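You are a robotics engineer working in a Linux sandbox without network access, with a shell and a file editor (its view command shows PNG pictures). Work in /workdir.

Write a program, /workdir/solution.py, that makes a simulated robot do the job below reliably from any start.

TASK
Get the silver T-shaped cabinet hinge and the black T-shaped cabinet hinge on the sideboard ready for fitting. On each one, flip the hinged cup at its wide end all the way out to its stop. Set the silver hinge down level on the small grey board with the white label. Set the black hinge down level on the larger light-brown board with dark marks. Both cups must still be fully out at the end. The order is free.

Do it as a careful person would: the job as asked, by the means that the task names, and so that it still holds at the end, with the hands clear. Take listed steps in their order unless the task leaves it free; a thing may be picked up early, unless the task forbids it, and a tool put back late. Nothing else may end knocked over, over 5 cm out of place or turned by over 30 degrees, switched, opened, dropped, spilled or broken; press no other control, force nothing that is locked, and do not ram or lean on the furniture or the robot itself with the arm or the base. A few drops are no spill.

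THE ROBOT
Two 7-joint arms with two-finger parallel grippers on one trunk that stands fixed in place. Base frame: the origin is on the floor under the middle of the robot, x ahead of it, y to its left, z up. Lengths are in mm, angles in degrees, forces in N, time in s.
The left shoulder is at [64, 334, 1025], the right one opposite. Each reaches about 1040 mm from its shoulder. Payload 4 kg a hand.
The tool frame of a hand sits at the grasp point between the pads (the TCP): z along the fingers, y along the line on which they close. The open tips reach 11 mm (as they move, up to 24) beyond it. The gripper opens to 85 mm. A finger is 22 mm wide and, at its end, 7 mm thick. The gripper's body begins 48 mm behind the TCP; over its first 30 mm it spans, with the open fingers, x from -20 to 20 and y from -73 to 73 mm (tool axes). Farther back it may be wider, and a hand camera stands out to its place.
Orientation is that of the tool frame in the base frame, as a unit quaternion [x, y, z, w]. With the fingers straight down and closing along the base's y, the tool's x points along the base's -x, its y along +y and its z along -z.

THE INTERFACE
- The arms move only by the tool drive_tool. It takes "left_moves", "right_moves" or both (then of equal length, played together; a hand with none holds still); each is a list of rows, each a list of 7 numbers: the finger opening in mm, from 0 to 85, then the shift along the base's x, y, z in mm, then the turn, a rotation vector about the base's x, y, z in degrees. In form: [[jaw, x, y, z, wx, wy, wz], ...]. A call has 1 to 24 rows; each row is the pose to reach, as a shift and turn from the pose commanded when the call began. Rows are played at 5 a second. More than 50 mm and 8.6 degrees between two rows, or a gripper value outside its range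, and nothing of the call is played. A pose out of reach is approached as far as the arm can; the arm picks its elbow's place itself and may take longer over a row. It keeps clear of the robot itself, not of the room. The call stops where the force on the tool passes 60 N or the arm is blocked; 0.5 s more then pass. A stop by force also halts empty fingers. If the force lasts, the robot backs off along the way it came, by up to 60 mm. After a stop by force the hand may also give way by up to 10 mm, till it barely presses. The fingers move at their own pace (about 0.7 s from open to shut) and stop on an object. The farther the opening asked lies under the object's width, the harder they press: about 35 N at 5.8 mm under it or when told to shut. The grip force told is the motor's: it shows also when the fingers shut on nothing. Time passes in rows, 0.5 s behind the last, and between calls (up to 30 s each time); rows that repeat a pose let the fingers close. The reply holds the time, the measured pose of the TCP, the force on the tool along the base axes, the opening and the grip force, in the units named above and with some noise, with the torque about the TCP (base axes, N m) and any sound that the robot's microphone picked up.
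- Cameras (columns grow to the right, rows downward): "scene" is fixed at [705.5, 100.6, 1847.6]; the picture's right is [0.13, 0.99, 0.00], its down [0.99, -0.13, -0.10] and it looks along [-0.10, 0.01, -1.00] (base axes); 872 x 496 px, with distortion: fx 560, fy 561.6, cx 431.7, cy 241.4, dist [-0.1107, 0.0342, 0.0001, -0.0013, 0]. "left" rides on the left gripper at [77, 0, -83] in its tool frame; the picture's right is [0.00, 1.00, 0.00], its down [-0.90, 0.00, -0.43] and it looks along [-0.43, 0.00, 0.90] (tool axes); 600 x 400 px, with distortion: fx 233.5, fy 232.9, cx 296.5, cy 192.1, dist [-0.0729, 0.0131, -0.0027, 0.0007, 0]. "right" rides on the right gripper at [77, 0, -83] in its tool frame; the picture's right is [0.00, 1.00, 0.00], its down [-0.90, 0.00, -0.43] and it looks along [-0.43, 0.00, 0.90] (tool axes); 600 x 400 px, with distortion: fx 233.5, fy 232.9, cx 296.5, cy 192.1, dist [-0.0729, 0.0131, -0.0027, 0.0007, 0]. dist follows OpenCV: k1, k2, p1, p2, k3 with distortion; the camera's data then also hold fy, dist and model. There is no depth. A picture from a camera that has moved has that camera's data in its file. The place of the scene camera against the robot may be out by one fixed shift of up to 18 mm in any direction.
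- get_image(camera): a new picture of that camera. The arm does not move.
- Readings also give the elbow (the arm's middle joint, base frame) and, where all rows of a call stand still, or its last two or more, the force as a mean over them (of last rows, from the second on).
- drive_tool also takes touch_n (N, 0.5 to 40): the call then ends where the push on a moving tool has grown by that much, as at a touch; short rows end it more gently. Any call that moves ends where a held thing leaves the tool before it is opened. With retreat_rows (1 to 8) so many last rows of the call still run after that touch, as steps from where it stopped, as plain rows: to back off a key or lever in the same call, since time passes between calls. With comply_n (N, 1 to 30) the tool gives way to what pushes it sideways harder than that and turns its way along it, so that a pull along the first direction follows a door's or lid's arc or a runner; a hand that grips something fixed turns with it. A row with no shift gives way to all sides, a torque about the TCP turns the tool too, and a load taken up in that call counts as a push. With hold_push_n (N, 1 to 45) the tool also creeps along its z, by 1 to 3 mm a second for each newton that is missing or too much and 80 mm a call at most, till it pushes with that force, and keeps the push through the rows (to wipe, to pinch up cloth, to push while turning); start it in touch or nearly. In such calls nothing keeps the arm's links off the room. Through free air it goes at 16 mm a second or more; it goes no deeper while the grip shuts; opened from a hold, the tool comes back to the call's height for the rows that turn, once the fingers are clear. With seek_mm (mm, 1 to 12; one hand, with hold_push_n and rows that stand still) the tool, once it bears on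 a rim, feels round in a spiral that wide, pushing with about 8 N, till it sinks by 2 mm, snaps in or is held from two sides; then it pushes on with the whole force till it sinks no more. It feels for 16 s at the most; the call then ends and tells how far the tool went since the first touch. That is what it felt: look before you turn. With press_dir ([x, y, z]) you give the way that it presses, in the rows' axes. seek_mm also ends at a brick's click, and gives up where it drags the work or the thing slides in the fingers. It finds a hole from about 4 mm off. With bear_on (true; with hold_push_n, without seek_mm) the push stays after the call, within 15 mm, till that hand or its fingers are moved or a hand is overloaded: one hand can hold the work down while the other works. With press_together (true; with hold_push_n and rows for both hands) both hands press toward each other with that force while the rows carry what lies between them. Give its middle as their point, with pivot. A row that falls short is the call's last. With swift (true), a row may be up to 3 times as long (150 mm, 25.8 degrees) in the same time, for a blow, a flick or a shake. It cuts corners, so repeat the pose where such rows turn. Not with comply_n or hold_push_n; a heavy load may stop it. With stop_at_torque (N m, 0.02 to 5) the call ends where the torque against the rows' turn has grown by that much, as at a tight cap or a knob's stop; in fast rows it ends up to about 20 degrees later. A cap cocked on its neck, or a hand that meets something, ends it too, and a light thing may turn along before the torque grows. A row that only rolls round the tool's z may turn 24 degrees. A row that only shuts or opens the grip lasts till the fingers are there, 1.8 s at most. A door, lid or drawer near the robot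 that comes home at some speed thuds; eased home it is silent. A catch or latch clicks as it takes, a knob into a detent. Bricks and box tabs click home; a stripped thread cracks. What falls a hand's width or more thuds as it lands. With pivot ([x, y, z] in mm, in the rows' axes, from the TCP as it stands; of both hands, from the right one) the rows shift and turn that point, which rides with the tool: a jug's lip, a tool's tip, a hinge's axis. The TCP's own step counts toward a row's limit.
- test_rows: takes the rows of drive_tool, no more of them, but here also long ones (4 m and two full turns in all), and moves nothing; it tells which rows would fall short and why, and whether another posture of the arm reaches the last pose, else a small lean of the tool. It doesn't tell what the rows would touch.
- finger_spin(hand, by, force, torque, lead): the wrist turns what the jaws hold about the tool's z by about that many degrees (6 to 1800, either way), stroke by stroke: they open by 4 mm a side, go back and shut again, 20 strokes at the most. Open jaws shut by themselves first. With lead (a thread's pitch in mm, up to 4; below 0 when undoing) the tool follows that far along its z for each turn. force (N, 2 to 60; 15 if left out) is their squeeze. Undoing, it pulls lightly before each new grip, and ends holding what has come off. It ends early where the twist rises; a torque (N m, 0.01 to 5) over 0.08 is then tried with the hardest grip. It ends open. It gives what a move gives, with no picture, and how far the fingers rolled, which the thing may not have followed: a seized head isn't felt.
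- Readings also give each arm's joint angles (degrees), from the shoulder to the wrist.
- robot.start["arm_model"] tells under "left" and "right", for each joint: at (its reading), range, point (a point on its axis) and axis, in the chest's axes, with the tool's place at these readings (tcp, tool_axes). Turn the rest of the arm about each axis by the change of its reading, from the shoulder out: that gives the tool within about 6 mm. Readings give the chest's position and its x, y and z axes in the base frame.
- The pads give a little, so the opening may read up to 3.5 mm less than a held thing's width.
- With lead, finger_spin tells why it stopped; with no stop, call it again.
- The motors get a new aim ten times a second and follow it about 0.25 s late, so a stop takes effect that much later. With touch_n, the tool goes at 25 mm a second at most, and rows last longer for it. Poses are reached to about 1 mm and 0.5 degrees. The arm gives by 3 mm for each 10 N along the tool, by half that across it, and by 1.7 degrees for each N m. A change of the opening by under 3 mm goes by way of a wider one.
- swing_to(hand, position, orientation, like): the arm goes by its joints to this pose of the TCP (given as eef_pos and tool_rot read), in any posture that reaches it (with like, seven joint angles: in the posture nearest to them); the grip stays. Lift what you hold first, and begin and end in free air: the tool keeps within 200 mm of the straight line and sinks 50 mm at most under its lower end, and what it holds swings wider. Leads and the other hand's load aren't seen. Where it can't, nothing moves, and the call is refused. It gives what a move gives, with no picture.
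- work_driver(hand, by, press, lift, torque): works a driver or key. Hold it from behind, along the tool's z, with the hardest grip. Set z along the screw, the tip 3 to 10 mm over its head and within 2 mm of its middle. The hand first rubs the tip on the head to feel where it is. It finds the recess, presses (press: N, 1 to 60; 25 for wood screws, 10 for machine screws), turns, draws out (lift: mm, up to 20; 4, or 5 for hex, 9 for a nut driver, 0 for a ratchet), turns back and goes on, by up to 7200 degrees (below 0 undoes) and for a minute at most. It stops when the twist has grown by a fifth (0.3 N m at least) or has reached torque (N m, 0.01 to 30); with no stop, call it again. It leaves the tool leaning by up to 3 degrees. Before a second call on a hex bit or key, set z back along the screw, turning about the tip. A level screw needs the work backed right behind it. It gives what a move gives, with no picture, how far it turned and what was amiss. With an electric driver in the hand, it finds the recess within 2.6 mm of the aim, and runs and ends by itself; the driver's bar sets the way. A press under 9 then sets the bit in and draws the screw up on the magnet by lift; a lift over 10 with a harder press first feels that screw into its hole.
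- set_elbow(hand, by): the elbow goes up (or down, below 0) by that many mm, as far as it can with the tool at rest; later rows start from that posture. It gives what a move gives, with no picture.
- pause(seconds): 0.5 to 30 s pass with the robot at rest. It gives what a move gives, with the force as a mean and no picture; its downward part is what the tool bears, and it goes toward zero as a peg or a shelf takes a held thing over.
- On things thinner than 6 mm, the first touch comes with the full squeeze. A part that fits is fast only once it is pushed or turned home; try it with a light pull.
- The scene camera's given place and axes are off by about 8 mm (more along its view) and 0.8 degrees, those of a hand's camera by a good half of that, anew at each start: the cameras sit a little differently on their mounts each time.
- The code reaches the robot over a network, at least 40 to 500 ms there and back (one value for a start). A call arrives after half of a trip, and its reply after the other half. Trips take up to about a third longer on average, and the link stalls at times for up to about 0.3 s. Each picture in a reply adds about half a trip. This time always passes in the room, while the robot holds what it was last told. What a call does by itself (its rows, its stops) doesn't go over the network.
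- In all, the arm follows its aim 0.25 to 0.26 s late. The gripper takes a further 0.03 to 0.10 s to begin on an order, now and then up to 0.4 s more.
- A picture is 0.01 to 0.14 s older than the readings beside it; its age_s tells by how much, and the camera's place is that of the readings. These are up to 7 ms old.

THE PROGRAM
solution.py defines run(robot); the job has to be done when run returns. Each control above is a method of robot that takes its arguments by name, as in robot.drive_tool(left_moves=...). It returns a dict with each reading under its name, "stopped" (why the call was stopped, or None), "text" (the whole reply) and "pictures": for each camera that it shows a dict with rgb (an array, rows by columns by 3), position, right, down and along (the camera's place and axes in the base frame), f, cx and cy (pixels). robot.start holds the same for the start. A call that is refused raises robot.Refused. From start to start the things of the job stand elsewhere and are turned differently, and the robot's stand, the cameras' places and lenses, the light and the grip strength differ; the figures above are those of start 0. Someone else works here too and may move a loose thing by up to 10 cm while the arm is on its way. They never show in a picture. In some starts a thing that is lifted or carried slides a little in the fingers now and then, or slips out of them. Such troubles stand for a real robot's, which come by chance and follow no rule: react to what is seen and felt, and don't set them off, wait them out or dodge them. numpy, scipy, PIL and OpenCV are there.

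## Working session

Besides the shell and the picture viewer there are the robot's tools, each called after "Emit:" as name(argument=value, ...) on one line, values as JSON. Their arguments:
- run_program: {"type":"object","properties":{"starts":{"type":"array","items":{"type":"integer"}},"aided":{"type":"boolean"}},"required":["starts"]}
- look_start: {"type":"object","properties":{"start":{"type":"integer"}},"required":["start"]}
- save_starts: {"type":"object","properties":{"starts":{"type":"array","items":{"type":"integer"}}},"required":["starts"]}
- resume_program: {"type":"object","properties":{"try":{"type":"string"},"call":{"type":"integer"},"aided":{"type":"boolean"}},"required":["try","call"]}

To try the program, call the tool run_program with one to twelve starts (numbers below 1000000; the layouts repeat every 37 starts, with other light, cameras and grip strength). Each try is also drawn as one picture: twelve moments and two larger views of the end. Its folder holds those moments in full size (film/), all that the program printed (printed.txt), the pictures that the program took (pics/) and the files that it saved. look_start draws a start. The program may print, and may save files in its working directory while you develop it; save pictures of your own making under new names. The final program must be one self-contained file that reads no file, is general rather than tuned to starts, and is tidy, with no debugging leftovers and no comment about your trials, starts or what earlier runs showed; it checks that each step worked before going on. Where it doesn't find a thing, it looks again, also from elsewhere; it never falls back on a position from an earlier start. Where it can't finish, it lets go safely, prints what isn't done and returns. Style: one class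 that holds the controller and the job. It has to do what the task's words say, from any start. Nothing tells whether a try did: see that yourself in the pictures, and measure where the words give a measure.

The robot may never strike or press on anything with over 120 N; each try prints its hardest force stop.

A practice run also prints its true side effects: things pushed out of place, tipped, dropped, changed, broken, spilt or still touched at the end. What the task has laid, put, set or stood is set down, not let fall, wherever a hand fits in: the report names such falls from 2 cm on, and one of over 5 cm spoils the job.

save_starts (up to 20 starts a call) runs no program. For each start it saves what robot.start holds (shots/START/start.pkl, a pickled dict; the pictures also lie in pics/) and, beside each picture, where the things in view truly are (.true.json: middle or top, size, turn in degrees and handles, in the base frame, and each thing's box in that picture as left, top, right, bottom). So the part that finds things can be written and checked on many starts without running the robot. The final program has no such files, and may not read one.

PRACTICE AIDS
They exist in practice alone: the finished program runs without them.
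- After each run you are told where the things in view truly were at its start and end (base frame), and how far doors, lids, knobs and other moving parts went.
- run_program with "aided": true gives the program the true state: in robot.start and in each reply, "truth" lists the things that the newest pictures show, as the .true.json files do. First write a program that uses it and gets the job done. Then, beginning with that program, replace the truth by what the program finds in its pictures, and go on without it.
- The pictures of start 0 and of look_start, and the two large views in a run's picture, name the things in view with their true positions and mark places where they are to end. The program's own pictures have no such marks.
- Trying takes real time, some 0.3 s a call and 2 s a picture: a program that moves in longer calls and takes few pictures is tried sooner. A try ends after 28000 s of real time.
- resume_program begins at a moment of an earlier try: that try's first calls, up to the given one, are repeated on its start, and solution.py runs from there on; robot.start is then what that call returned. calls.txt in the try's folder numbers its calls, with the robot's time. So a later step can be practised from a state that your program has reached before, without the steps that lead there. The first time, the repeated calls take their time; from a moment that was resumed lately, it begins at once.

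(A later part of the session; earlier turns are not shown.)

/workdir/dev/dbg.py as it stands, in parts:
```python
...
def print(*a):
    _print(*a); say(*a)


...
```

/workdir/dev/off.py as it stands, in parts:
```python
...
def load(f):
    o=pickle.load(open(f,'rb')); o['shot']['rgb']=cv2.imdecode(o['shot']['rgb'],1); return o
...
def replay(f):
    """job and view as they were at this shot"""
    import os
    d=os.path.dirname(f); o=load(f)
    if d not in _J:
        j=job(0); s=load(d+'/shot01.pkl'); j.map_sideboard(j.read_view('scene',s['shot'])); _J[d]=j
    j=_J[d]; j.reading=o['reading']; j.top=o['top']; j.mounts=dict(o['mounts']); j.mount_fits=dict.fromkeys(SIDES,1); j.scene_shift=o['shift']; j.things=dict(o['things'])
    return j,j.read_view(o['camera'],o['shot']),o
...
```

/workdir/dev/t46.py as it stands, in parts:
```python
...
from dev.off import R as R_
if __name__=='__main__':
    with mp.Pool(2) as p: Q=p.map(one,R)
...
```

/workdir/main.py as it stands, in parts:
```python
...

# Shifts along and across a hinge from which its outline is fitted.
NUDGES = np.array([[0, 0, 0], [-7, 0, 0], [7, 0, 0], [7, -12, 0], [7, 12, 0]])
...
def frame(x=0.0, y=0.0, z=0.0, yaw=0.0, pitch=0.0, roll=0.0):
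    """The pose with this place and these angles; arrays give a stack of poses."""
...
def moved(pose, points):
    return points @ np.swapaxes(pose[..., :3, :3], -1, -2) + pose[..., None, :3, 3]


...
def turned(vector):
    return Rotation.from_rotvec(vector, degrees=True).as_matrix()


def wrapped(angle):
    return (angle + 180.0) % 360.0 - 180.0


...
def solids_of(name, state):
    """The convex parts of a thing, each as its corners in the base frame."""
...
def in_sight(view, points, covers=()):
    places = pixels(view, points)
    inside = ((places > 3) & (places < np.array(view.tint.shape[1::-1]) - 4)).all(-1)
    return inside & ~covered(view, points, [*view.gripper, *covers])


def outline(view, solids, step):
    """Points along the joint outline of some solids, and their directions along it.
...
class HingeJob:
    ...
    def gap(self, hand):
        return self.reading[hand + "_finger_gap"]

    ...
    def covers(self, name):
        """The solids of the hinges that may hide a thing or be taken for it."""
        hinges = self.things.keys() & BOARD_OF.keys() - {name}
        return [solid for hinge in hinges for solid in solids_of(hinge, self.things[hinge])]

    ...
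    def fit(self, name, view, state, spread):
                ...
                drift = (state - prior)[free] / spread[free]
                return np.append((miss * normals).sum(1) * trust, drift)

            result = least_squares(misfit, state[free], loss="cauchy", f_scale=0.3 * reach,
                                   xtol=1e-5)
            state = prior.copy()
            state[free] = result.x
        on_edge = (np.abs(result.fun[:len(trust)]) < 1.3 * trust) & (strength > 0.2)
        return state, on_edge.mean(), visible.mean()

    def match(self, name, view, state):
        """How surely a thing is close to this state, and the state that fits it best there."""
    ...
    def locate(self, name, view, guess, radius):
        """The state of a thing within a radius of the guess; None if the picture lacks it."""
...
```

```bash
cd /workdir; for s in 115 116; do echo "== $s $(grep -o 'top [0-9.]*' runs/025_start$s/log.txt)"; sed -n '/LEAN/,$p' runs/025_start$s/log.txt | grep -v "slipped\|grasp True\|board: \|turned from" | cut -c1-150; done
```

```text
== 115 top 920.4
[ 217.3 #87]     LEAN -1 True
[ 223.8 #93]   shot12 silver hinge: [ 653.5  444.3  920.4 -167.9   90.3] 0.83 v1.0 wide 0.84 v1.0  err [ 3.2 -0.2  0.4] 0.1 cup -10
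[ 223.8 #93] CARRY silver hinge left to [ 517.3  371.5  938.4 -165. ] tilt 15 w 17 gap 42 cost 4 turn 3 [-12.3  21.2  -0.1  73.8  -0.   69.9   0.2]
[ 239.6 #99]   shot13 silver hinge: [ 653.2  444.2  920.4 -168.    89.6] 0.82 v1.0 wide 0.83 v1.0  err [ 3.6 -0.2  0.4] 0.0 cup -10
[ 270.0 #112]     LEAN -1 True
[ 276.5 #118]   shot14 silver hinge: [ 652.   445.6  920.4 -167.8   90. ] 0.85 v1.0 wide 0.87 v1.0  err [ 3.7 -0.6  0.4] 0.2 cup -10
[ 276.5 #118] CARRY silver hinge left to [ 517.3  371.5  938.4 -165. ] tilt 15 w 17 gap 42 cost 4 turn 3 [-12.5  21.   -0.1  74.1  -0.   69.9   0.2]
[ 292.6 #124]   shot15 silver hinge: [ 654.5  445.7  920.4 -167.4   95.1] 0.81 v1.0 wide 0.78 v1.0  err [ 1.2 -0.2  0.4] 0.6 cup -5
[ 324.3 #137]     LEAN 1 True
[ 330.8 #143]   shot16 silver hinge: [ 656.4  445.4  920.4 -168.1  100. ] 0.76 v1.0 wide 0.87 v1.0  err [-0.8 -0.6  0.4] -0.1 cup 0
[ 330.8 #143] CARRY silver hinge left to [ 517.3  371.5  938.4 -165. ] tilt 15 w 17 gap 42 cost 4 turn 3 [-12.4  21.6  -0.1  73.2  -0.1  70.2   0.5]
[ 366.6 #149]   shot17 silver hinge: [ 654.   444.8  920.4 -167.7   94.3] 0.89 v1.0   err [ 1.6 -0.5  0.4] 0.3 cup -6
[ 385.6 #157]     set down: off [ 0.3 -0.4 -2.1] [0.3, 1.5, -0.1] 16.9 stopped in row 15
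[ 391.5 #162]   shot19 silver hinge: [ 518.   372.7  938.4 -165.4   90.4] 0.77 v1.0 wide 0.72 v1.0  err [ 3.6 -0.3  0.4] -0.4 cup -10
[ 391.5 #162] FLIP silver hinge left -10 -1 [-5.2  4.7 -0.1 91.   1.7 74.5 -9.9]
[ 427.5 #168]   shot20 silver hinge: [ 517.9  372.8  938.4 -165.3   88. ] 0.78 v1.0 wide 0.56 v1.0  err [ 3.7 -0.4  0.4] -0.3 cup -12
[ 448.9 #177]   shot21 silver hinge: [ 518.2  375.   938.4 -166.1   99.1] 0.82 v1.0 wide 0.83 v1.0  err [-1.8 -0.2  0.4] -1.1 cup -1
[ 448.9 #177] FLIP black hinge left -20 -1 [ 24.1  13.9  -0.4  82.2   0.1  83.9 -99.4]
[ 465.6 #183]   shot22 black hinge: [ 495.5  159.5  920.4 -105.1    0. ] 0.94 v1.0   err [0.  0.2 0.4] -0.1 cup 0
[ 495.3 #200]   shot23 black hinge: [ 496.5  157.8  920.4 -104.2   97.9] 0.98 v1.0   err [-0.3  0.3  0.4] -0.2 cup -2
[ 510.3 #209]   shot24 black hinge: [ 494.4  151.1  920.4 -105.9   98.3] 0.79 v1.0 wide 0.98 v1.0  err [-0.5 -0.4  0.4] 0.1 cup -2
[ 510.3 #209] CARRY black hinge left to [ 750.4  227.4  940.4 -138.9] tilt 30 w 17 gap 42 cost 8 turn -33 [  68.5   24.    37.4   79.4   14.3   90.1 -
[ 527.0 #215]   shot25 black hinge: [ 494.3  150.8  920.4 -105.7  100. ] 0.97 v1.0   err [-0.2 -0.3  0.4] 0.3 cup 0
   !! #226 drive_tool t=546.5 None ['left hand out of reach, approached as far as the arm can: row 2 (row 2: joint 6 ']
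[ 549.9 #228]     LEAN -1 True
[ 557.0 #234]   shot26 black hinge: [ 492.   152.1  920.4 -105.   100. ] 0.99 v1.0   err [-0.4 -0.5  0.4] 0.0 cup 0
[ 557.0 #234] CARRY black hinge left to [ 750.4  227.4  940.4 -138.9] tilt 30 w 17 gap 42 cost 8 turn -34 [  68.5   24.    37.4   79.5   14.2   90.5 -
[ 566.3 #240]   shot27 black hinge: [ 492.2  152.   920.4 -104.8  100. ] 0.99 v1.0   err [-0.4 -0.3  0.4] 0.2 cup 0
[ 590.4 #253]     LEAN 1 True
[ 596.9 #259]   shot28 black hinge: [ 495.7  153.1  920.4 -107.7  100. ] 0.99 v1.0   err [-0.6 -0.5  0.4] 0.3 cup 0
[ 596.9 #259] CARRY black hinge left to [ 750.4  227.4  940.4 -138.9] tilt 30 w 17 gap 42 cost 8 turn -31 [  68.8   23.3   37.2   80.4   15.    89.  -
[ 606.6 #265]   shot29 black hinge: [ 496.1  153.1  920.4 -107.7  100. ] 0.98 v1.0   err [-0.7 -0.2  0.4] 0.3 cup 0
   !! #276 drive_tool t=626.8 None ['left hand out of reach, approached as far as the arm can: row 3 (row 3: joint 6 ']
[ 630.4 #278]     LEAN -1 True
[ 637.3 #284]   shot30 black hinge: [ 495.1  156.4  920.4 -107.7  100. ] 0.98 v1.0   err [-0.1  0.1  0.4] 0.3 cup 0
[ 637.3 #284] CARRY black hinge left to [ 750.4  227.4  940.4 -138.9] tilt 30 w 17 gap 42 cost 8 turn -31 [  68.7   22.9   37.2   81.    15.3   88.7 -
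[ 645.8 #290]   shot31 black hinge: [ 495.1  156.3  920.4 -107.5  100. ] 0.98 v1.0   err [0.  0.1 0.4] 0.5 cup 0
[ 663.7 #298]     set down: off [0.4 0.4 0.7] [0.2, 0.2, 1.5] 17.1 stopped in row 15
[ 669.3 #303]   shot33 black hinge: [ 749.   226.   940.4 -139.6  100. ] 1.00 v1.0   err [-0.4 -0.2  0.4] -0.6 cup 0
[ 675.6 #308]   shot34 silver hinge: [ 517.3  375.8  938.4 -165.9   99.7] 0.82 v1.0 wide 0.83 v1.0  err [-1.1 -1.2  0.4] -0.9 cup -0
[ 689.2 #312]   shot35 black hinge: [ 749.5  225.8  940.4 -139.4  100. ] 0.99 v1.0   err [-0.7  0.3  0.4] -0.4 cup 0
[ 695.3 #313] END real 1063 cpu 241
== 116 top 920.8
[ 203.5 #97]     LEAN 1 True
[ 209.5 #103]   shot13 silver hinge: [529.7 243.3 920.8 169.2  98.4] 0.81 v1.0 wide 0.85 v1.0  err [-0.8 -0.7  0.8] -0.8 cup -2
[ 209.5 #103] CARRY silver hinge left to [601.3 102.9 938.8 204. ] tilt 0 w 17 gap 42 cost 0 turn 35 [11.7 14.6 -0.1 81.2  0.  84.2 -1. ]
[ 221.8 #109]   shot14 silver hinge: [529.3 243.  920.8 170.   95.9] 0.86 v1.0   err [-0.4 -0.3  0.8] 0.0 cup -4
[ 243.5 #122]     LEAN -1 True
[ 249.2 #128]   shot15 silver hinge: [531.  246.6 920.8 170.4  97.4] 0.86 v1.0   err [-1.2  0.2  0.8] -0.6 cup -3
[ 249.2 #128] CARRY silver hinge left to [601.3 102.9 938.8 204. ] tilt 0 w 17 gap 42 cost 0 turn 34 [11.2 14.7 -0.1 81.1  0.  84.3 -1.8]
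[ 256.9 #134]   shot16 silver hinge: [530.9 246.7 920.8 170.4  98.1] 0.89 v1.0   err [-1.1  0.1  0.8] -0.6 cup -2
The left hand missed its grip.
[ 263.6 #137]     grasp False 0.0 19.5 off [-0.9  0.9 -0.4] None
[ 268.9 #142]   shot17 silver hinge: None 0.09 v1.0 wide 0.70 v0.9  ???? true [582.7 271.3 920.  116.    0.    0.  100. ]
[ 303.6 #147]   shot18 silver hinge: [582.7 271.2 920.8 116.6  98.7] 0.13 v1.0 wide 0.80 v1.0  err [-0.1  0.1  0.8] 0.6 cup -1
[ 303.6 #147] CARRY silver hinge left to [601.3 102.9 938.8 204. ] tilt 0 w 17 gap 42 cost 0 turn 87 [ 7.1 21.3  0.1 71.8 -0.  87.  56.4]
[ 339.7 #152]   shot19 silver hinge: [583.2 270.9 920.8 116.   99.5] 0.76 v1.0 wide 0.78 v1.0  err [-0.6 -0.3  0.8] 0.0 cup -0
[ 392.0 #165]     LEAN -1 True
[ 397.8 #171]   shot20 silver hinge: [579.7 281.7 920.8 116.1  75.6] 0.66 v1.0 wide 0.79 v1.0  err [ 9.3 -0.1  0.8] 0.1 cup -24 ???? true [583.7 273.3
[ 397.8 #171] CARRY silver hinge left to [601.3 102.9 938.8 204. ] tilt 0 w 17 gap 42 cost 0 turn 88 [ 5.9 20.7  0.1 72.6 -0.  86.7 58.1]
[ 432.4 #177]   shot21 silver hinge: [580.  281.4 920.8 116.4  76.7] 0.73 v1.0 wide 0.75 v1.0  err [ 8.9 -0.3  0.8] 0.4 cup -23 ???? true [583.7 273.3
[ 482.9 #186]     set down: off [-0.5 -0.4 -0.5] [-0.2, 0.1, 0.4] 16.5 stopped in row 13
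[ 488.1 #191]   shot23 silver hinge: [ 584.9   96.7  938.8 -156.5   76.8] 0.72 v1.0 wide 0.82 v1.0  err [ 9.7 -0.4  0.8] -0.5 cup -23 ???? true [ 593.
[ 488.1 #191] FLIP black hinge right -20 1 [ 23.8  12.1  -0.2  84.5   0.   83.4 -81.6]
[ 532.5 #198]   shot24 black hinge: [ 486.  -166.1  920.8  -57.6    0. ] 0.97 v1.0   err [ 0.  -0.2  0.8] 0.4 cup 0
[ 561.8 #215]   shot25 black hinge: [ 486.3 -166.5  920.8  -56.6  100. ] 0.98 v1.0   err [0.6 0.1 0.8] 0.4 cup 0
[ 576.0 #224]   shot26 black hinge: [ 487.1 -169.   920.8  -56.7  100. ] 0.98 v1.0   err [0.  0.2 0.8] 0.3 cup 0
[ 576.0 #224] CARRY black hinge right to [ 926.7 -223.3  940.8 -179.6] tilt 42 w 17 gap 42 cost 10 turn -123 [-31.2  34.  -51.7  79.4 -14.2  90.3 106.
[ 593.0 #230]   shot27 black hinge: [ 487.6 -170.4  920.8  -56.8  100. ] 1.00 v1.0   err [ 1.4 -0.1  0.8] 0.2 cup 0
   !! #241 drive_tool t=611.1 None ['right hand out of reach, approached as far as the arm can: row 2 (row 2: joint 6']
[ 614.4 #243]     LEAN -1 True
[ 620.4 #249]   shot28 black hinge: [ 484.2 -171.8  920.8  -56.3  100. ] 1.00 v1.0   err [0.8 0.1 0.8] -0.3 cup 0
[ 620.4 #249] CARRY black hinge right to [ 926.7 -223.3  940.8 -179.6] tilt 42 w 17 gap 42 cost 10 turn -123 [-31.6  33.7 -51.8  79.7 -14.2  90.7 107.
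[ 628.5 #255]   shot29 black hinge: [ 484.2 -172.3  920.8  -56.3  100. ] 0.99 v1.0   err [ 1.1 -0.2  0.8] -0.3 cup 0
   !! #266 drive_tool t=647.0 None ['right hand out of reach, approached as far as the arm can: row 2 (row 2: joint 6']
[ 650.2 #268]     LEAN -1 True
[ 656.4 #274]   shot30 black hinge: [ 484.1 -172.7  925.   -57.3    0.   -32.1  100. ] 0.58 v1.0 wide 1.00 v1.0  err [ 0.9 -5.2  1. ] -0.3 cup 0 TILT 
[ 656.4 #274] TIP black hinge right 0.0 [ -8.4  15.8 -42.4  84.   10.6  84.3  88.8]
[ 690.8 #280]   shot31 black hinge: [ 483.5 -171.4  925.   -57.     0.   -32.    98.4] 0.99 v1.0   err [-0.4 -5.   1. ] 0.0 cup -2 TILT 32.0
[ 704.9 #288]   shot32 black hinge: [ 482.5 -172.2  920.8  -56.1   98.3] 0.99 v1.0   err [-0.1 -0.2  0.8] -0.1 cup -2
[ 704.9 #288] CARRY black hinge right to [ 926.7 -223.3  940.8 -179.6] tilt 42 w 17 gap 42 cost 10 turn -124 [-31.8  33.6 -51.8  80.  -14.3  90.7 107.
[ 712.8 #294]   shot33 black hinge: [ 483.  -173.2  920.8  -56.1  100. ] 0.97 v1.0   err [ 1.  -0.3  0.8] -0.1 cup 0
[ 735.6 #307]     LEAN 1 True
[ 741.7 #313]   shot34 black hinge: None 0.40 v1.0 wide 0.71 v1.0  ???? true [ 465.7 -176.8  920.   -19.   180.     0.   100. ]
[ 780.5 #318]   shot35 black hinge: [ 466.3 -177.1  920.8  -19.3  100. ] 0.28 v1.0 wide 0.84 v1.0  err [ 0.7 -0.1  0.8] -0.3 cup 0 TILT 180.0
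[ 780.5 #318] CARRY black hinge right to [ 926.7 -223.3  940.8  -19.6] tilt 52 w 62 gap 75 cost 48 turn -0 [  21.4    0.1  -41.3  121.4   59.1   65.5 
[ 819.9 #323]   shot36 black hinge: [ 466.2 -176.8  921.5  -18.8   29.6] 0.61 v1.0 wide 0.79 v1.0  err [0.5 0.1 1.5] 0.2 cup -70 TILT 180.0
The right hand missed its grip.
[ 856.1 #326]     grasp False 0.3 19.7 off [-2.4  1.8 -0.3] None
[ 861.2 #331]   shot37 black hinge: [ 466.1 -176.5  921.5  -19.    30.8] 0.76 v1.0 wide 0.78 v1.0  err [0.3 0.4 1.5] 0.0 cup -69 TILT 180.0
[ 861.2 #331] CARRY black hinge right to [ 926.7 -223.3  940.8    0.4] tilt 52 w 17 gap 42 cost 17 turn 19 [  20.4   -0.5  -41.2  120.8   57.7   64.6 
[ 889.3 #337]   shot38 black hinge: [ 466.7 -176.7  921.5  -18.8   31.7] 0.77 v1.0 wide 0.81 v1.0  err [0.9 0.4 1.5] 0.2 cup -68 TILT 180.0
[ 942.0 #347]     set down: off [0.8 0.5 1.7] [0.3, -0.1, 0.9] 16.5 stopped in row 14
   !! #349 drive_tool t=944.4 None ['right hand out of reach, approached as far as the arm can: row 2 (row 2: joint 4']
[ 948.3 #352]   shot40 black hinge: [ 993.4 -224.2  940.8    0.7   43.6] 0.80 v1.0 wide 0.89 v1.0  err [-4.6  0.1 -2.2] -0.3 cup -54 CUP 97.4 TILT 177
[ 969.9 #357]   shot41 silver hinge: [ 593.2   99.8  938.8 -155.8   99.7] 0.93 v1.0   err [0.9 0.2 0.8] 0.2 cup -0
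[ 975.4 #361]   shot42 black hinge: [ 994.6 -224.2  940.8    1.    51.3] 0.92 v1.0   err [-3.4  0.1 -2.2] 0.0 cup -46 CUP 97.4 TILT 177.0
[ 987.0 #365]   shot43 silver hinge: [ 593.3   99.8  938.8 -156.1   99.9] 0.89 v1.0   err [0.7 0.2 0.8] -0.1 cup -0
[ 991.6 #369]   shot44 black hinge: [ 995.  -224.3  940.8    0.8   51.4] 0.93 v1.0   err [-3.  -0.  -2.2] -0.2 cup -46 CUP 97.4 TILT 177.0
[1002.9 #373]   shot45 silver hinge: [ 593.4   99.6  938.8 -156.1  100. ] 0.92 v1.0   err [0.7 0.4 0.8] -0.1 cup 0
[1008.2 #377]   shot46 black hinge: [ 994.8 -224.4  940.8    0.8   51.3] 0.92 v1.0   err [-3.2 -0.1 -2.2] -0.2 cup -46 CUP 97.4 TILT 177.0
Not done: the black hinge is not seen on the brown board with its cup out.
[1014.4 #378] END real 1707 cpu 587
```

```bash
cd /workdir && export OMP_NUM_THREADS=1 OPENBLAS_NUM_THREADS=1; python3 -m dev.show /tmp/a.png 025_start116:20:s 025_start115:13:s 025_start116:36:b
```

```text
(no output)
```

View /tmp/a.png

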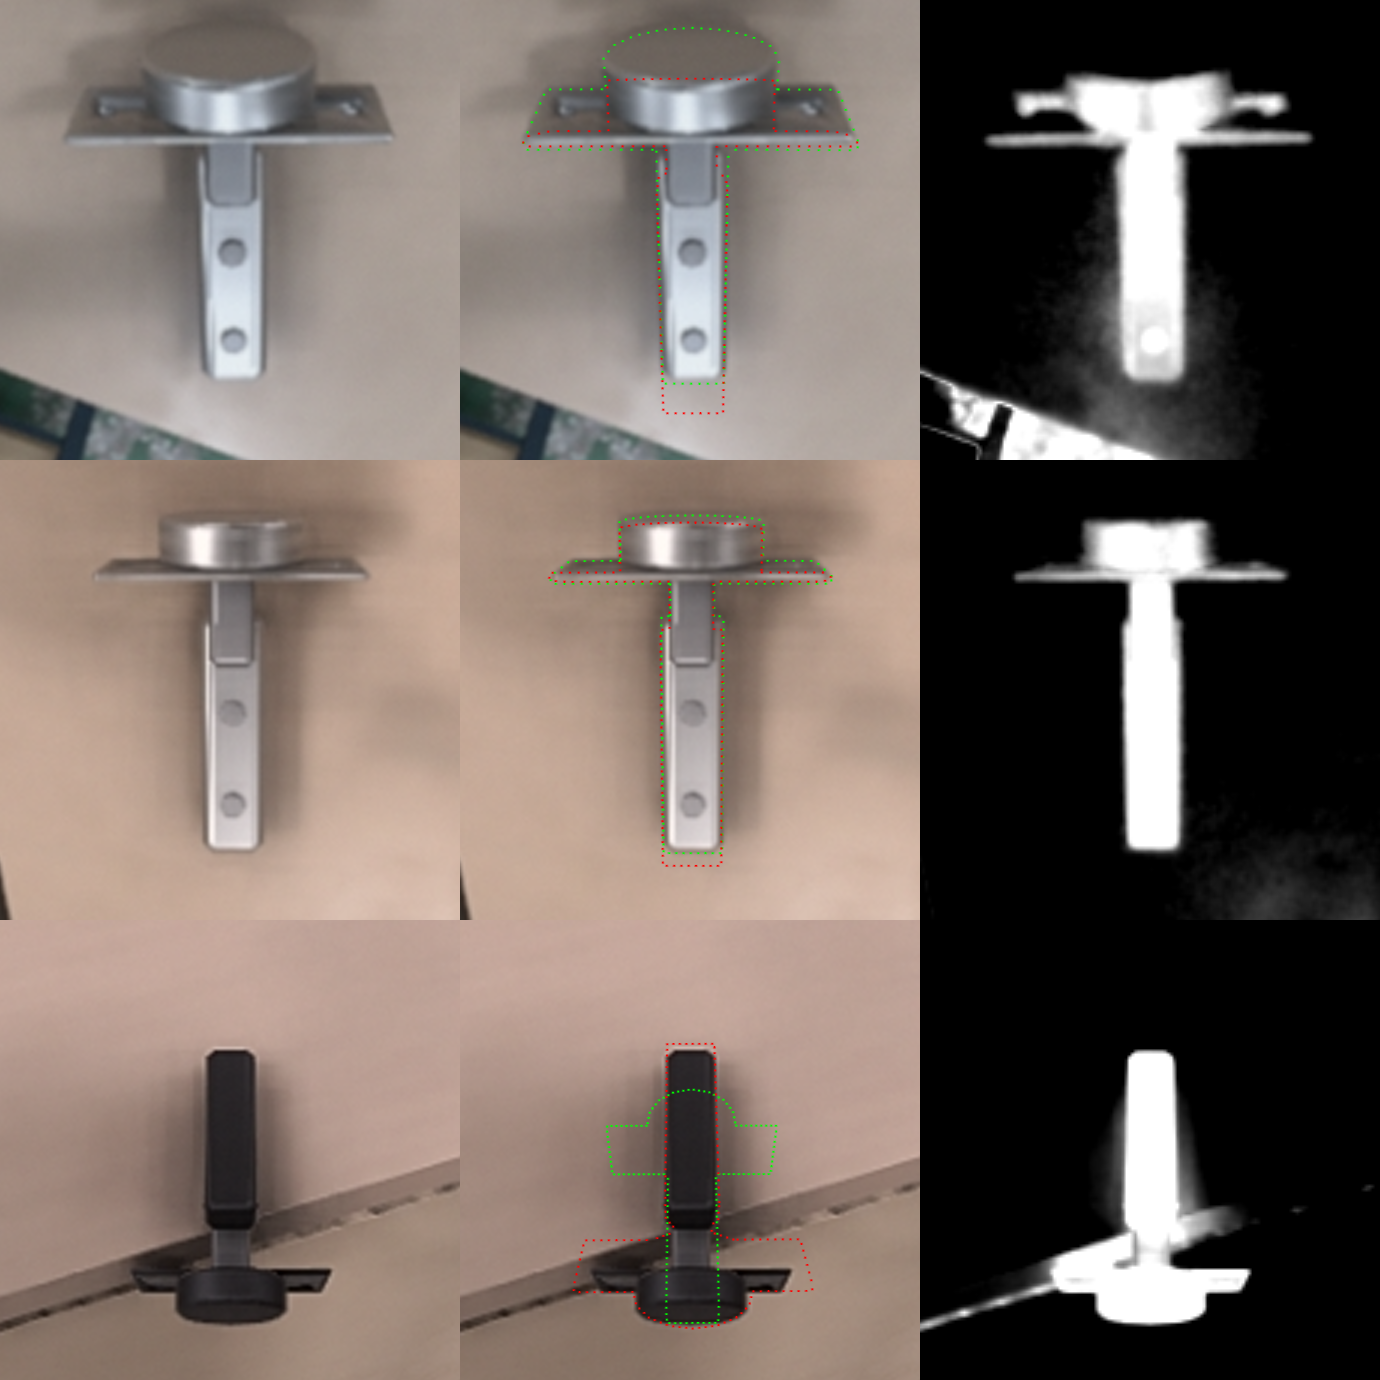

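```bash
cd /workdir && cp main.py dev/main_v8.py && python3 - <<'EOF'
s=open('main.py').read()
a="""        return state, on_edge.mean(), visible.mean()
"""
assert s.count(a)==1
s=s.replace(a,"""        at_tail = moved(np.linalg.inv(frame(*state[:6])), weights @ corners)[:, 0] > 44
        votes = 1 + TAIL_VOTES * (at_tail & (name == "silver hinge"))
        return state, np.average(on_edge, weights=votes), visible.mean()
""")
s=s.replace("# Shifts along and across","import os\nTAIL_VOTES = float(os.environ.get('TV', 0))\n# Shifts along and across")
open('main.py','w').write(s)
EOF
cat > dev/t51.py <<'EOF'
# silver hinges with the cup out: what locate gives from the guess that the program really had
from dev.off import *
import glob, multiprocessing as mp
cv2.setNumThreads(1)
n='silver hinge'
def one(f):
    o=load(f)
    if o['camera']=='scene' or n not in o['truth'] or n not in o['things'] or o['camera'] not in o['mounts'] or o['reading'][o['camera']+'_finger_gap']<60: return None
    t=o['truth'][n].copy()
    if not t[6]>97 or t[4]>1: return None
    j,v,o=replay(f)
    if np.linalg.norm(v.eye-t[:3])>300: return None
    so=solids_of(n,t); w,_=outline(v,so,3.0)
    if in_sight(v,w@np.vstack(so),j.covers(n)).mean()<0.9: return None
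    t[2]+=j.top-920; rng=np.random.default_rng(sum(map(ord,f)))
    g=t+np.r_[rng.uniform(-5,5,2),0,rng.uniform(-3,3),0,0,0]; t0=time.time()
    r=j.locate(n,v,g,130)
    e=None if r is None else np.r_[(turned([0,0,-t[3]])@(r-t)[:3])[:2],wrapped(r[3]-t[3]),r[6],r[5]]
    return f[5:-4],t[2]>930,e,0 if r is None else j.match(n,v,r.copy())[0],time.time()-t0
if __name__=='__main__':
    fs=sorted(glob.glob('runs/01[89]_*/shot*.pkl')+glob.glob('runs/02[045]_*/shot*.pkl'))
    with mp.Pool(2) as p: R=[r for r in p.map(one,fs,chunksize=6) if r]
    pickle.dump(R,open('tv%s.pkl'%main.TAIL_VOTES,'wb'))
    for b in (False,True):
        S=[r for r in R if r[1]==b]; E=np.array([r[2] for r in S if r[2] is not None])
        print('board' if b else 'table',len(S),'none',len(S)-len(E),'|dx|>3',(np.abs(E[:,0])>3).sum(),'rolled',(np.abs(E[:,4])>20).sum(),'cup',np.sort(E[:,3])[:12].round(),'sure',np.percentile([r[3] for r in S],[0,5,25,50]),'t %.1f'%np.mean([r[4] for r in S]))
EOF
export OMP_NUM_THREADS=1 OPENBLAS_NUM_THREADS=1; (TV=0 python3 -m dev.t51; TV=4 python3 -m dev.t51) > /tmp/tv.txt 2>&1; cat /tmp/tv.txt
```

```text
Still running in the background as job /tmp/bash_jobs.1000/80e4ceb1e34b (pid 8562).
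```

```bash
cat /tmp/bash_jobs.1000/80e4ceb1e34b/rc; cat /tmp/tv.txt; cd /workdir; diff main.py dev/main_v8.py; wc main.py
```

```text
table 104 none 1 |dx|>3 8 rolled 0 cup [82. 84. 84. 84. 85. 88. 89. 90. 93. 94. 94. 94.] sure [0.   0.76 0.85 0.9 ] t 5.8
board 78 none 0 |dx|>3 4 rolled 0 cup [84. 88. 92. 93. 94. 94. 95. 95. 96. 96. 96. 96.] sure [0.73 0.8  0.85 0.88] t 5.2
68,69d67
< import os
< TAIL_VOTES = float(os.environ.get('TV', 0))
720,722c718
<         at_tail = moved(np.linalg.inv(frame(*state[:6])), weights @ corners)[:, 0] > 44
<         votes = 1 + TAIL_VOTES * (at_tail & (name == "silver hinge"))
<         return state, np.average(on_edge, weights=votes), visible.mean()
---
>         return state, on_edge.mean(), visible.mean()
 1347  7858 67130 main.pycat: /tmp/bash_jobs.1000/80e4ceb1e34b/rc: No such file or directory
```

```bash
cd /workdir; cat dev/main_v8.py | sed -n 1,470p
```

```text
"""Flip the cups of two cabinet hinges out to their stops and set each hinge on its board.

The scene camera finds the things roughly. The hand cameras, calibrated on their own fingers,
measure them by fitting their outlines. A cup is flipped by gripping the ends of its flange and
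turning it about its pivot in strokes, while the sideboard holds up the tail of the bar. The hinge
is then carried low by its bar and set down by touch. A hinge that lies badly for a step is first
moved to a better spot, and one that fell on its side is tipped back. Each step is checked by a
new look, and the next one is planned from what that shows.

Lengths are in mm and angles in degrees. A pose is a 4 x 4 matrix. The state of a thing is
(x, y, z, yaw, pitch, roll, cup angle); its origin lies under its middle, and the x axis of a
hinge runs from the cup to the tail.
"""
from functools import cache
from itertools import product
from types import SimpleNamespace

import cv2
import numpy as np
from scipy.optimize import least_squares, linprog
from scipy.spatial.transform import Rotation

SIDES = {"left": 1, "right": -1}
BOARD_OF = {"silver hinge": "grey board", "black hinge": "brown board"}
BOARD_SIZE = {"grey board": (100, 80, 18), "brown board": (200, 140, 20)}
THINGS = (*BOARD_SIZE, *BOARD_OF)
USUAL_TOP = 920.0  # first guess at the height of a sideboard, measured before anything is touched
CLUTTER_HEIGHT = 45.0  # assumed for whatever else lies on it

PIVOT = np.array([-31.0, 0.0, 14.0])
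FLANGE_MIDDLE = np.array([-43.0, 0.0, 13.0])
BAR_ENDS = np.array([[-20.0, 0.0, 0.0], [46.0, 0.0, 0.0]])
CUP_WALL = np.array([(-40 + 17 * np.cos(angle), 17 * np.sin(angle), z)
                     for angle in np.radians(np.arange(0, 360, 22.5)) for z in (1, 11.3)])
CENTRE_OF_MASS = np.array([-7.0, 0.0, 14.0])
# The lift, pitch and roll of a hinge that lies upright, on its side, or leaning on a wing.
RESTS = np.array([[0, 0, 0], [20, 16, 90], [20, 16, -90], [4, 0, 31], [4, 0, -31]])
CUP_STOP, OVERTURN, LONGEST_STROKE = 100.0, 15.0, 40.0
NEARLY_OUT = 90.0  # the last stroke begins here at the latest
# A picture cannot tell a cup beyond this from one at its stop; a polished one mirrors the top.
LOOKS_OUT = {"silver hinge": 75.0, "black hinge": 90.0}
STOP_TWIST = 0.11  # N m, more than a cup takes to turn
FLANGE_WIDTH, WING_WIDTH, BAR_WIDTH, CUP_DEPTH = 62.0, 24.0, 17.0, 13.0

WIDE, FLANGE_GAP, TIPPING_GAP = 85.0, 75.0, 50.0  # finger openings
TIP_CLEARANCE = 3.0
# Tilts of a hand and the sides that its camera can be on without coming too low.
LEANS = [(tilt, facing) for tilt in (0, 15, -15, 30, -30, 42, -42, 52, -52) for facing in (1, -1)
         if facing * tilt < 20]
FAR, NEAR = 170.0, 90.0  # heights for swings and for close looks
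HOVER, RETREAT = 55.0, 40.0  # straight ways down to a grip and up from it
CARRY_HEIGHT, CARRY_CLEARANCE = 30.0, 17.0
EASY_REACH = 530.0  # from a shoulder
CAMERA_MOUNT = np.array([77.0, 0.0, -83.0])
# Edges of the open gripper that its camera sees against the background, in the tool frame: one
# half, in order along the outline.
GRIPPER_EDGES = np.array([
    [[6.1, 66.8, -32.1], [6.2, 61.5, -30.5]],
    [[7.2, 55.7, -19.0], [7.1, 55.7, -11.0]],
    [[11.0, 48.9, 1.5], [11.0, 48.9, 6.3]],
    [[11.0, 48.3, 7.4], [11.0, 42.5, 7.4]],
    [[4.0, 42.5, 10.7], [-6.0, 42.5, 10.7]],
    [[-10.3, 42.5, 0.0], [-10.3, 42.5, -24.0]],
    [[9.4, 15.0, -48.0], [9.4, 8.5, -48.0]],
    [[9.0, 6.8, -48.0], [5.9, 1.0, -48.0]],
])

# Shifts along and across a hinge from which its outline is fitted.
NUDGES = np.array([[0, 0, 0], [-7, 0, 0], [7, 0, 0], [7, -12, 0], [7, 12, 0]])

MAP_CORNER, MAP_CELL, MAP_SHAPE = np.array([-100.0, -1000.0]), 2.0, (700, 1000)
JOINT_RESERVE = np.array([[6, 6], [6, 6], [6, 6], [18, 6], [6, 6], [5, 5], [7, 7]])


def first(entry):
    return entry[0]


def frame(x=0.0, y=0.0, z=0.0, yaw=0.0, pitch=0.0, roll=0.0):
    """The pose with this place and these angles; arrays give a stack of poses."""
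    values = np.stack(np.broadcast_arrays(x, y, z, yaw, pitch, roll), -1).astype(float)
    flat = values.reshape(-1, 6)
    poses = np.tile(np.eye(4), (len(flat), 1, 1))
    poses[:, :3, :3] = Rotation.from_euler("ZYX", flat[:, 3:], degrees=True).as_matrix()
    poses[:, :3, 3] = flat[:, :3]
    return poses.reshape(*values.shape[:-1], 4, 4)


def moved(pose, points):
    return points @ np.swapaxes(pose[..., :3, :3], -1, -2) + pose[..., None, :3, 3]


def turn_between(one, other):
    """The rotation vector, in base axes, that turns one pose into another."""
    turn = other[..., :3, :3] @ np.swapaxes(one[..., :3, :3], -1, -2)
    return Rotation.from_matrix(turn).as_rotvec(degrees=True)


def turned(vector):
    return Rotation.from_rotvec(vector, degrees=True).as_matrix()


def wrapped(angle):
    return (angle + 180.0) % 360.0 - 180.0


def heading(vector):
    return np.degrees(np.arctan2(vector[..., 1], vector[..., 0]))


def box(xs, ys, zs):
    return np.array(list(product(xs, ys, zs)), float)


def about_pivot(angle):
    return frame(*PIVOT, pitch=angle) @ frame(*-PIVOT)


def solids_of(name, state):
    """The convex parts of a thing, each as its corners in the base frame."""
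    if name in BOARD_SIZE:
        length, width, height = BOARD_SIZE[name]
        levels = (height,) if name == "grey board" else (2, height)  # only its face is grey
        parts = [box((-length / 2, length / 2), (-width / 2, width / 2), levels)]
    else:
        flange = box((-54.8, -31.2), (-31, 31), (11.5, 13.2))
        swing = about_pivot(state[6])
        bar = np.vstack([box((-19, 45), (-8, 8), (4, 13.3)), box((-19, 45), (-6, 6), (0.5,))])
        link = box((-36, -7), (-5.5, 5.5), (12, 16))
        parts = [bar, link, moved(swing, CUP_WALL), moved(swing, flange)]
    pose = frame(*state[:6])
    return [moved(pose, part) for part in parts]


def supports(cup):
    """The points by which a hinge can rest on something, in its own frame."""
    flange = box((-55, -31), np.linspace(-31, 31, 17), (11.5,))
    return np.vstack([box(np.linspace(-20, 46, 34), (-8, 0, 8), (0, 13)),
                      moved(about_pivot(cup), np.vstack([flange, CUP_WALL]))])


def rest_of(state):
    """The way of lying that a hinge is in or would fall into."""
    roll = abs(state[5])
    return RESTS[0 if roll < 27 else (3 if roll < 60 else 1) + (state[5] < 0)]


def tip_reach(gap):
    """How far the finger tips stand beyond the TCP at this opening."""
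    link = 57.15
    return 24.4 - link + np.sqrt(link ** 2 - (gap / 2 - 5) ** 2)


def hand_boxes(gap):
    """Extents in the tool frame: pads, their backs and links, then body, wrist and camera."""
    half, tip = gap / 2, tip_reach(gap)
    boxes = []
    for side in (-1, 1):
        boxes += [((-11, 11), (side * half, side * (half + 7)), (tip - 38, tip)),
                  ((-9, 9), (side * (half + 7), side * (half + 13)), (tip - 38, tip - 12)),
                  ((-20, 20), (side * half * 0.4, side * max(half + 31, 52)), (-70, tip - 40))]
    return boxes + [((-22, 22), (-40, 40), (-80, -48)), ((-46, 46), (-46, 46), (-300, -80)),
                    ((40, 105), (-28, 28), (-130, -65))]


@cache
def hand_skin(gap):
    """Points all over the outside of a hand, in the tool frame."""
    points = []
    for extents in hand_boxes(gap):
        step = 6 if np.ptp(extents[1]) < 10 else 14
        ticks = [np.linspace(a, b, int(abs(b - a) / step) + 2) for a, b in extents]
        grid = box(*ticks)
        points.append(grid[(np.isclose(grid, grid[0]) | np.isclose(grid, grid[-1])).any(1)])
    return np.vstack(points)


def gripper_solids(gap):
    """The parts of a gripper that its own camera sees: body, fingers and links."""
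    half, tip = gap / 2, tip_reach(gap)
    finger = np.vstack([box((-12, 12), (half - 1, half + 8), (tip - 39, tip + 1)),
                        box((-9, 9), (half + 14,), (tip - 39, tip - 14))])
    link = np.vstack([box((-15, 15), (half + 1, half + 31), (tip - 40,)),
                      box((-20, 20), (9, 62), (-75,))])
    body = box((-12, 11), (-34, 34), (-80, -47))
    return [body, finger, link, finger * (1, -1, 1), link * (1, -1, 1)]


def astride(tilt, facing):
    """The tool across a hinge, leaning toward its tail; facing 1 has the camera on that side."""
    return frame(pitch=tilt) @ frame(yaw=90 - 90 * facing, roll=180)


def look_from(attitude, height):
    """The tool pose at a height that is turned like another and points at the origin."""
    return frame(*-attitude[:3, 3]) @ attitude @ frame(z=height / attitude[2, 2])


def way_in(base, attitude, grip):
    """The poses before a grip on the hinge at base: a swing's end, a close look, a hover."""
    near = base @ look_from(attitude, NEAR)
    far = near.copy()
    far[:3, 3] = base[:3, 3] + (-60, 0, FAR)
    return [far, near, frame(z=HOVER) @ grip]


def bar_grip(place, tilt, facing):
    """The tool pose, in a hinge's frame, that holds its bar."""
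    lean = np.sin(np.radians(tilt))
    tips = frame(place - 12 * lean, 0, TIP_CLEARANCE + 11 * abs(lean))
    return tips @ astride(tilt, facing) @ frame(z=-tip_reach(BAR_WIDTH))


def flange_grip(cup, depth, tilt, facing):
    """The tool pose, in a hinge's frame, that holds the ends of its flange."""
    middle, lean = moved(about_pivot(cup), FLANGE_MIDDLE)[0], np.radians(tilt)
    depth = min(depth, (middle[2] - TIP_CLEARANCE - 11 * abs(np.sin(lean))) / np.cos(lean))
    return frame(*middle) @ astride(tilt, facing) @ frame(z=depth - tip_reach(FLANGE_WIDTH))


def holds_astride(cup, tilt, facing):
    """Ways to hold a hinge, best first: tool pose in its frame, width, opening and cost."""
    for lift, gap, place in product((0, 5), (42, 28), (13, 24, 34, 2)):
        cost = 42 - gap + abs(place - 13) / 3 + 6 * lift
        yield frame(z=lift) @ bar_grip(place, tilt, facing), BAR_WIDTH, gap, cost
    for depth in (10, 4):
        yield flange_grip(cup, depth, tilt, facing), FLANGE_WIDTH, FLANGE_GAP, 45 - depth


def holds_from_side(cup, tilt, facing):
    """The same with the hand leaning to a side: a wing of a shut cup, or the top of an open one."""
    if cup < 15 and tilt:
        wing = frame(FLANGE_MIDDLE[0], yaw=90) @ bar_grip(25 * np.sign(tilt), tilt, facing)
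        yield wing, WING_WIDTH, 50, 45
    elif cup > 75:
        top = about_pivot(cup) @ frame(-34, 0, 7, pitch=-90) @ frame(yaw=90)
        yield top @ bar_grip(0, tilt, facing), CUP_DEPTH, 42, 45


def flange_strokes(cup, tilt, facing):
    """Rows of tool poses, in a hinge's frame, that turn its cup on until the pads slip."""
    cup = min(cup, NEARLY_OUT)
    count = int(np.ceil((CUP_STOP + OVERTURN - cup) / LONGEST_STROKE))
    sweep, share = (CUP_STOP + OVERTURN - cup) / count, np.linspace(0, 1, 9)
    stroke = frame(z=2 * share) @ about_pivot(sweep * share)
    return np.array([stroke @ flange_grip(cup + sweep * n, 12, tilt, facing) for n in range(count)])


def rays(view, points):
    """Points of the base frame as directions of an ideal pinhole camera."""
    local = (points - view.eye) @ view.axes.T
    return local[..., :2] / np.maximum(local[..., 2:], 1.0)


def pixels(view, points):
    x, y = np.moveaxis(np.clip(rays(view, points), -2, 2), -1, 0)
    k1, k2, p1, p2, k3 = view.dist
    r = x * x + y * y
    radial = 1 + r * (k1 + r * (k2 + r * k3))
    bent = np.stack([x * radial + 2 * p1 * x * y + p2 * (r + 2 * x * x),
                     y * radial + 2 * p2 * x * y + p1 * (r + 2 * y * y)], -1)
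    return bent * view.focal + view.centre


def sample(image, places):
    """Image values at a two-dimensional array of (column, row) places."""
    return cv2.remap(image, places.astype(np.float32), None, cv2.INTER_LINEAR,
                     borderMode=cv2.BORDER_REPLICATE)


def blurred(image, width):
    return cv2.GaussianBlur(np.float32(image), (0, 0), width)


def hull_order(flat):
    return cv2.convexHull((flat * 1000).astype(np.float32), returnPoints=False).ravel()


def covered(view, points, solids):
    """Which points lie, for this camera, within the outline of one of the solids."""
    flat = rays(view, points)
    result = np.zeros(flat.shape[:-1], bool)
    for solid in solids:
        corners = rays(view, solid)
        corners = corners[hull_order(corners)]
        inward = (np.roll(corners, -1, 0) - corners) @ np.array([[0, 1], [-1, 0]])
        result |= (flat @ inward.T > (corners * inward).sum(1)).all(-1)
    return result


def in_sight(view, points, covers=()):
    places = pixels(view, points)
    inside = ((places > 3) & (places < np.array(view.tint.shape[1::-1]) - 4)).all(-1)
    return inside & ~covered(view, points, [*view.gripper, *covers])


def outline(view, solids, step):
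    """Points along the joint outline of some solids, and their directions along it.

    Both are given as weights on the stacked corners, so that they follow a change of state.
    """
    corners = np.vstack(solids)
    unit, start_at, places, directions = np.eye(len(corners)), 0, [], []
    for solid in solids:
        order = start_at + hull_order(rays(view, solid))
        order = np.append(order, order[0])
        flat = rays(view, corners[order]) * np.linalg.norm(solid[0] - view.eye)
        way = np.append(0, np.cumsum(np.linalg.norm(np.diff(flat, axis=0), axis=1)))
        index = np.interp(np.arange(step / 2, way[-1], step), way, np.arange(len(way)))
        side, share = index.astype(int), (index % 1)[:, None]
        start, end = unit[order[side]], unit[order[side + 1]]
        weights = start * (1 - share) + end * share
        free = ~covered(view, weights @ corners, [s for s in solids if s is not solid])
        places.append(weights[free])
        directions.append((end - start)[free])
        start_at += len(solid)
    return np.vstack(places), np.vstack(directions)


def outward(along):
    """Unit normals of an outline that runs clockwise in a picture."""
    return along[:, ::-1] * (1, -1) / np.maximum(np.linalg.norm(along, axis=1), 1e-9)[:, None]


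def ramp(values, low, high):
    return np.clip((values - low) / (high - low), 0, 1)


def best_steps(strength, offsets):
    """Place and strength of the best edge on each search line; nearer edges are preferred."""
    best = (strength * np.exp(-0.5 * (offsets / offsets[-1]) ** 2)).argmax(1)
    return offsets[best], strength[np.arange(len(best)), best]


class HingeJob:
    """The controller of both arms and the job that it does with them."""

    def __init__(self, robot):
        self.robot = robot
        self.reading = robot.start
        self.chains = {hand: self.read_chain(hand) for hand in SIDES}
        self.jaws = dict.fromkeys(SIDES, WIDE)
        self.parked = set()
        self.mounts = {}  # corrections of the hand cameras' mounts
        self.mount_fits = dict.fromkeys(SIDES, 0.6)  # the fit that a new correction has to beat
        self.backdrops = dict.fromkeys(SIDES, 0.0)  # the lightest that each pixel has been
        self.top = USUAL_TOP
        self.things = {}
        self.unsure = set()  # things to look for before the next step
        self.mapped = self.bare = self.clutter = self.inland = None  # maps of the sideboard
        self.scene_shift = np.zeros(3)
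        self.at_stop = set()  # hinges whose cup was pressed to its stop
        self.jolted = set()  # hinges that fell or were held by the cup since
        self.failures = set()  # ways that did not work
        self.used_spots = []

    # Kinematics

    def read_chain(self, hand):
        model = self.robot.start["arm_model"][hand]
        chest = np.eye(4)
        chest[:3, :3] = np.transpose(self.robot.start["chest axes"])
        chest[:3, 3] = self.robot.start["chest position"]
        tool = frame(*model["tcp"])
        tool[:3, :3] = Rotation.from_matrix(np.transpose(model["tool_axes"])).as_matrix()
        axes = np.array(model["axis"]) @ chest[:3, :3].T
        points = moved(chest, np.array(model["point"]))
        return SimpleNamespace(
            at=np.array(model["at"]), range=np.array(model["range"]), tool=chest @ tool,
            axes=axes / np.linalg.norm(axes, axis=1)[:, None], points=points, shoulder=points[1],
            length=np.linalg.norm(np.diff(points[[1, 3, 5]], axis=0), axis=1).sum(),
            wrist=np.linalg.norm(points[5] - (chest @ tool)[:3, 3]))

    def forward(self, hand, joints):
        """Tool poses, joint axes and joint points for a stack of postures."""
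        chain = self.chains[hand]
        carried = np.tile(np.eye(4), (len(joints), 1, 1))
        axes, points = [], []
        for axis, point, change in zip(chain.axes, chain.points, (joints - chain.at).T):
            axes.append(carried[:, :3, :3] @ axis)
            points.append(carried[:, :3, :3] @ point + carried[:, :3, 3])
            carried[:, :3, :3] = carried[:, :3, :3] @ turned(np.outer(change, axis))
            carried[:, :3, 3] = points[-1] - carried[:, :3, :3] @ point
        return carried @ chain.tool, np.stack(axes, 1), np.stack(points, 1)

    def solve(self, hand, joints, poses, rounds):
        """Postures that reach the poses with the least motion, their errors and their elbows."""
        lever = 300.0
        for _ in range(rounds):
            tools, axes, points = self.forward(hand, joints)
            error = np.c_[poses[:, :3, 3] - tools[:, :3, 3],
                          lever * np.radians(turn_between(tools, poses))]
            rates = np.dstack([np.cross(axes, tools[:, None, :3, 3] - points), lever * axes])
            gram = np.swapaxes(rates, 1, 2) @ rates + 15.0 ** 2 * np.eye(6)
            change = np.degrees(rates @ np.linalg.solve(gram, error[..., None]))[..., 0]
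            joints = joints + change / np.maximum(1, np.abs(change).max(1, keepdims=True) / 25)
        return joints, np.linalg.norm(error, axis=1), points[:, 3]

    def postures(self, hand, poses, swivel):
        """Elbow-up postures for the poses, with the elbow leaning outward by about swivel."""
        chain, side = self.chains[hand], SIDES[hand]
        wrists = poses[:, :3, 3] - chain.wrist * poses[:, :3, 2]
        joints = np.tile([0.0, 25.0, 0.0, 75.0, 0.0, 75.0, 0.0], (len(poses), 1))
        joints[:, 0] = (heading(wrists - chain.shoulder) + side * swivel) * chain.axes[0, 2]
        joints[:, 2] = 1.3 * swivel * side * chain.axes[0, 2] * -np.sign(chain.axes[2, 2])
        tools, axes, _ = self.forward(hand, joints)
        joints[:, 6] = (turn_between(tools, poses) * axes[:, 6]).sum(1)
        return wrapped(self.solve(hand, joints, poses, 12)[0])

    def strain(self, hand, joints, paths):
        """How near the arm comes to its limits along each path; infinite where it fails."""
        limits = self.chains[hand].range + JOINT_RESERVE * (1, -1)
        room = np.full(joints.shape, np.inf)
        sound = np.ones(len(joints), bool)
        for poses in np.swapaxes(paths, 0, 1):
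            joints, error, elbows = self.solve(hand, joints, poses, 7)
            room = np.minimum(room, np.minimum(joints - limits[:, 0], limits[:, 1] - joints))
            room[:, 5] = np.minimum(room[:, 5], 8 + np.abs(joints[:, 5]))  # a straight wrist
            sound &= (error < 3) & (elbows[:, 2] > self.top + 170)
        return np.where(sound & (room > 0).all(1), np.maximum(20 - room, 0).sum(1), np.inf)

    def stretch(self, hand, poses):
        """The share of the arm's length that the poses take."""
        chain = self.chains[hand]
        wrists = poses[..., :3, 3] - chain.wrist * poses[..., :3, 2]
        return np.linalg.norm(wrists - chain.shoulder, axis=-1) / chain.length

    # Motion

    def tool(self, hand):
        pose = frame(*self.reading[hand + "_eef_pos"])
        pose[:3, :3] = Rotation.from_quat(self.reading[hand + "_tool_rot"]).as_matrix()
        return pose

    def gap(self, hand):
        return self.reading[hand + "_finger_gap"]

    def rows(self, hand, poses):
        here, rows, last = self.tool(hand), [], np.zeros(3)
        for pose in poses:
            turn = turn_between(here, pose)
            if np.linalg.norm(turn - last) > 180:
                turn *= 1 - 360 / np.linalg.norm(turn)
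            rows.append([float(v) for v in (self.jaws[hand], *(pose - here)[:3, 3], *turn)])
            last = turn
        return rows

    def drive(self, hand, *poses, pace=40.0, twist=7.0, **options):
        """Move through the poses. True if the hand got to the last one with no stop."""
        steps, last = [], self.tool(hand)
        for pose in poses:
            shift, turn = (pose - last)[:3, 3], turn_between(last, pose)
            count = int(max(np.linalg.norm(shift) / pace, np.linalg.norm(turn) / twist)) + 1
            for share in np.arange(1, count + 1) / count:
                steps.append(frame(*(last[:3, 3] + share * shift)))
                steps[-1][:3, :3] = turned(share * turn) @ last[:3, :3]
            last = pose
        for index in range(0, len(steps), 22):
            chunk = steps[index:index + 22]
            rows = {hand + "_moves": self.rows(hand, chunk)}
            self.reading = self.robot.drive_tool(**rows, **options)
            if self.reading["stopped"] or not self.is_at(hand, chunk[-1]):
                return False
        return True

    def is_at(self, hand, pose):
        here = self.tool(hand)
        return (np.linalg.norm((pose - here)[:3, 3]) < 5
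                and np.linalg.norm(turn_between(here, pose)) < 3)
```

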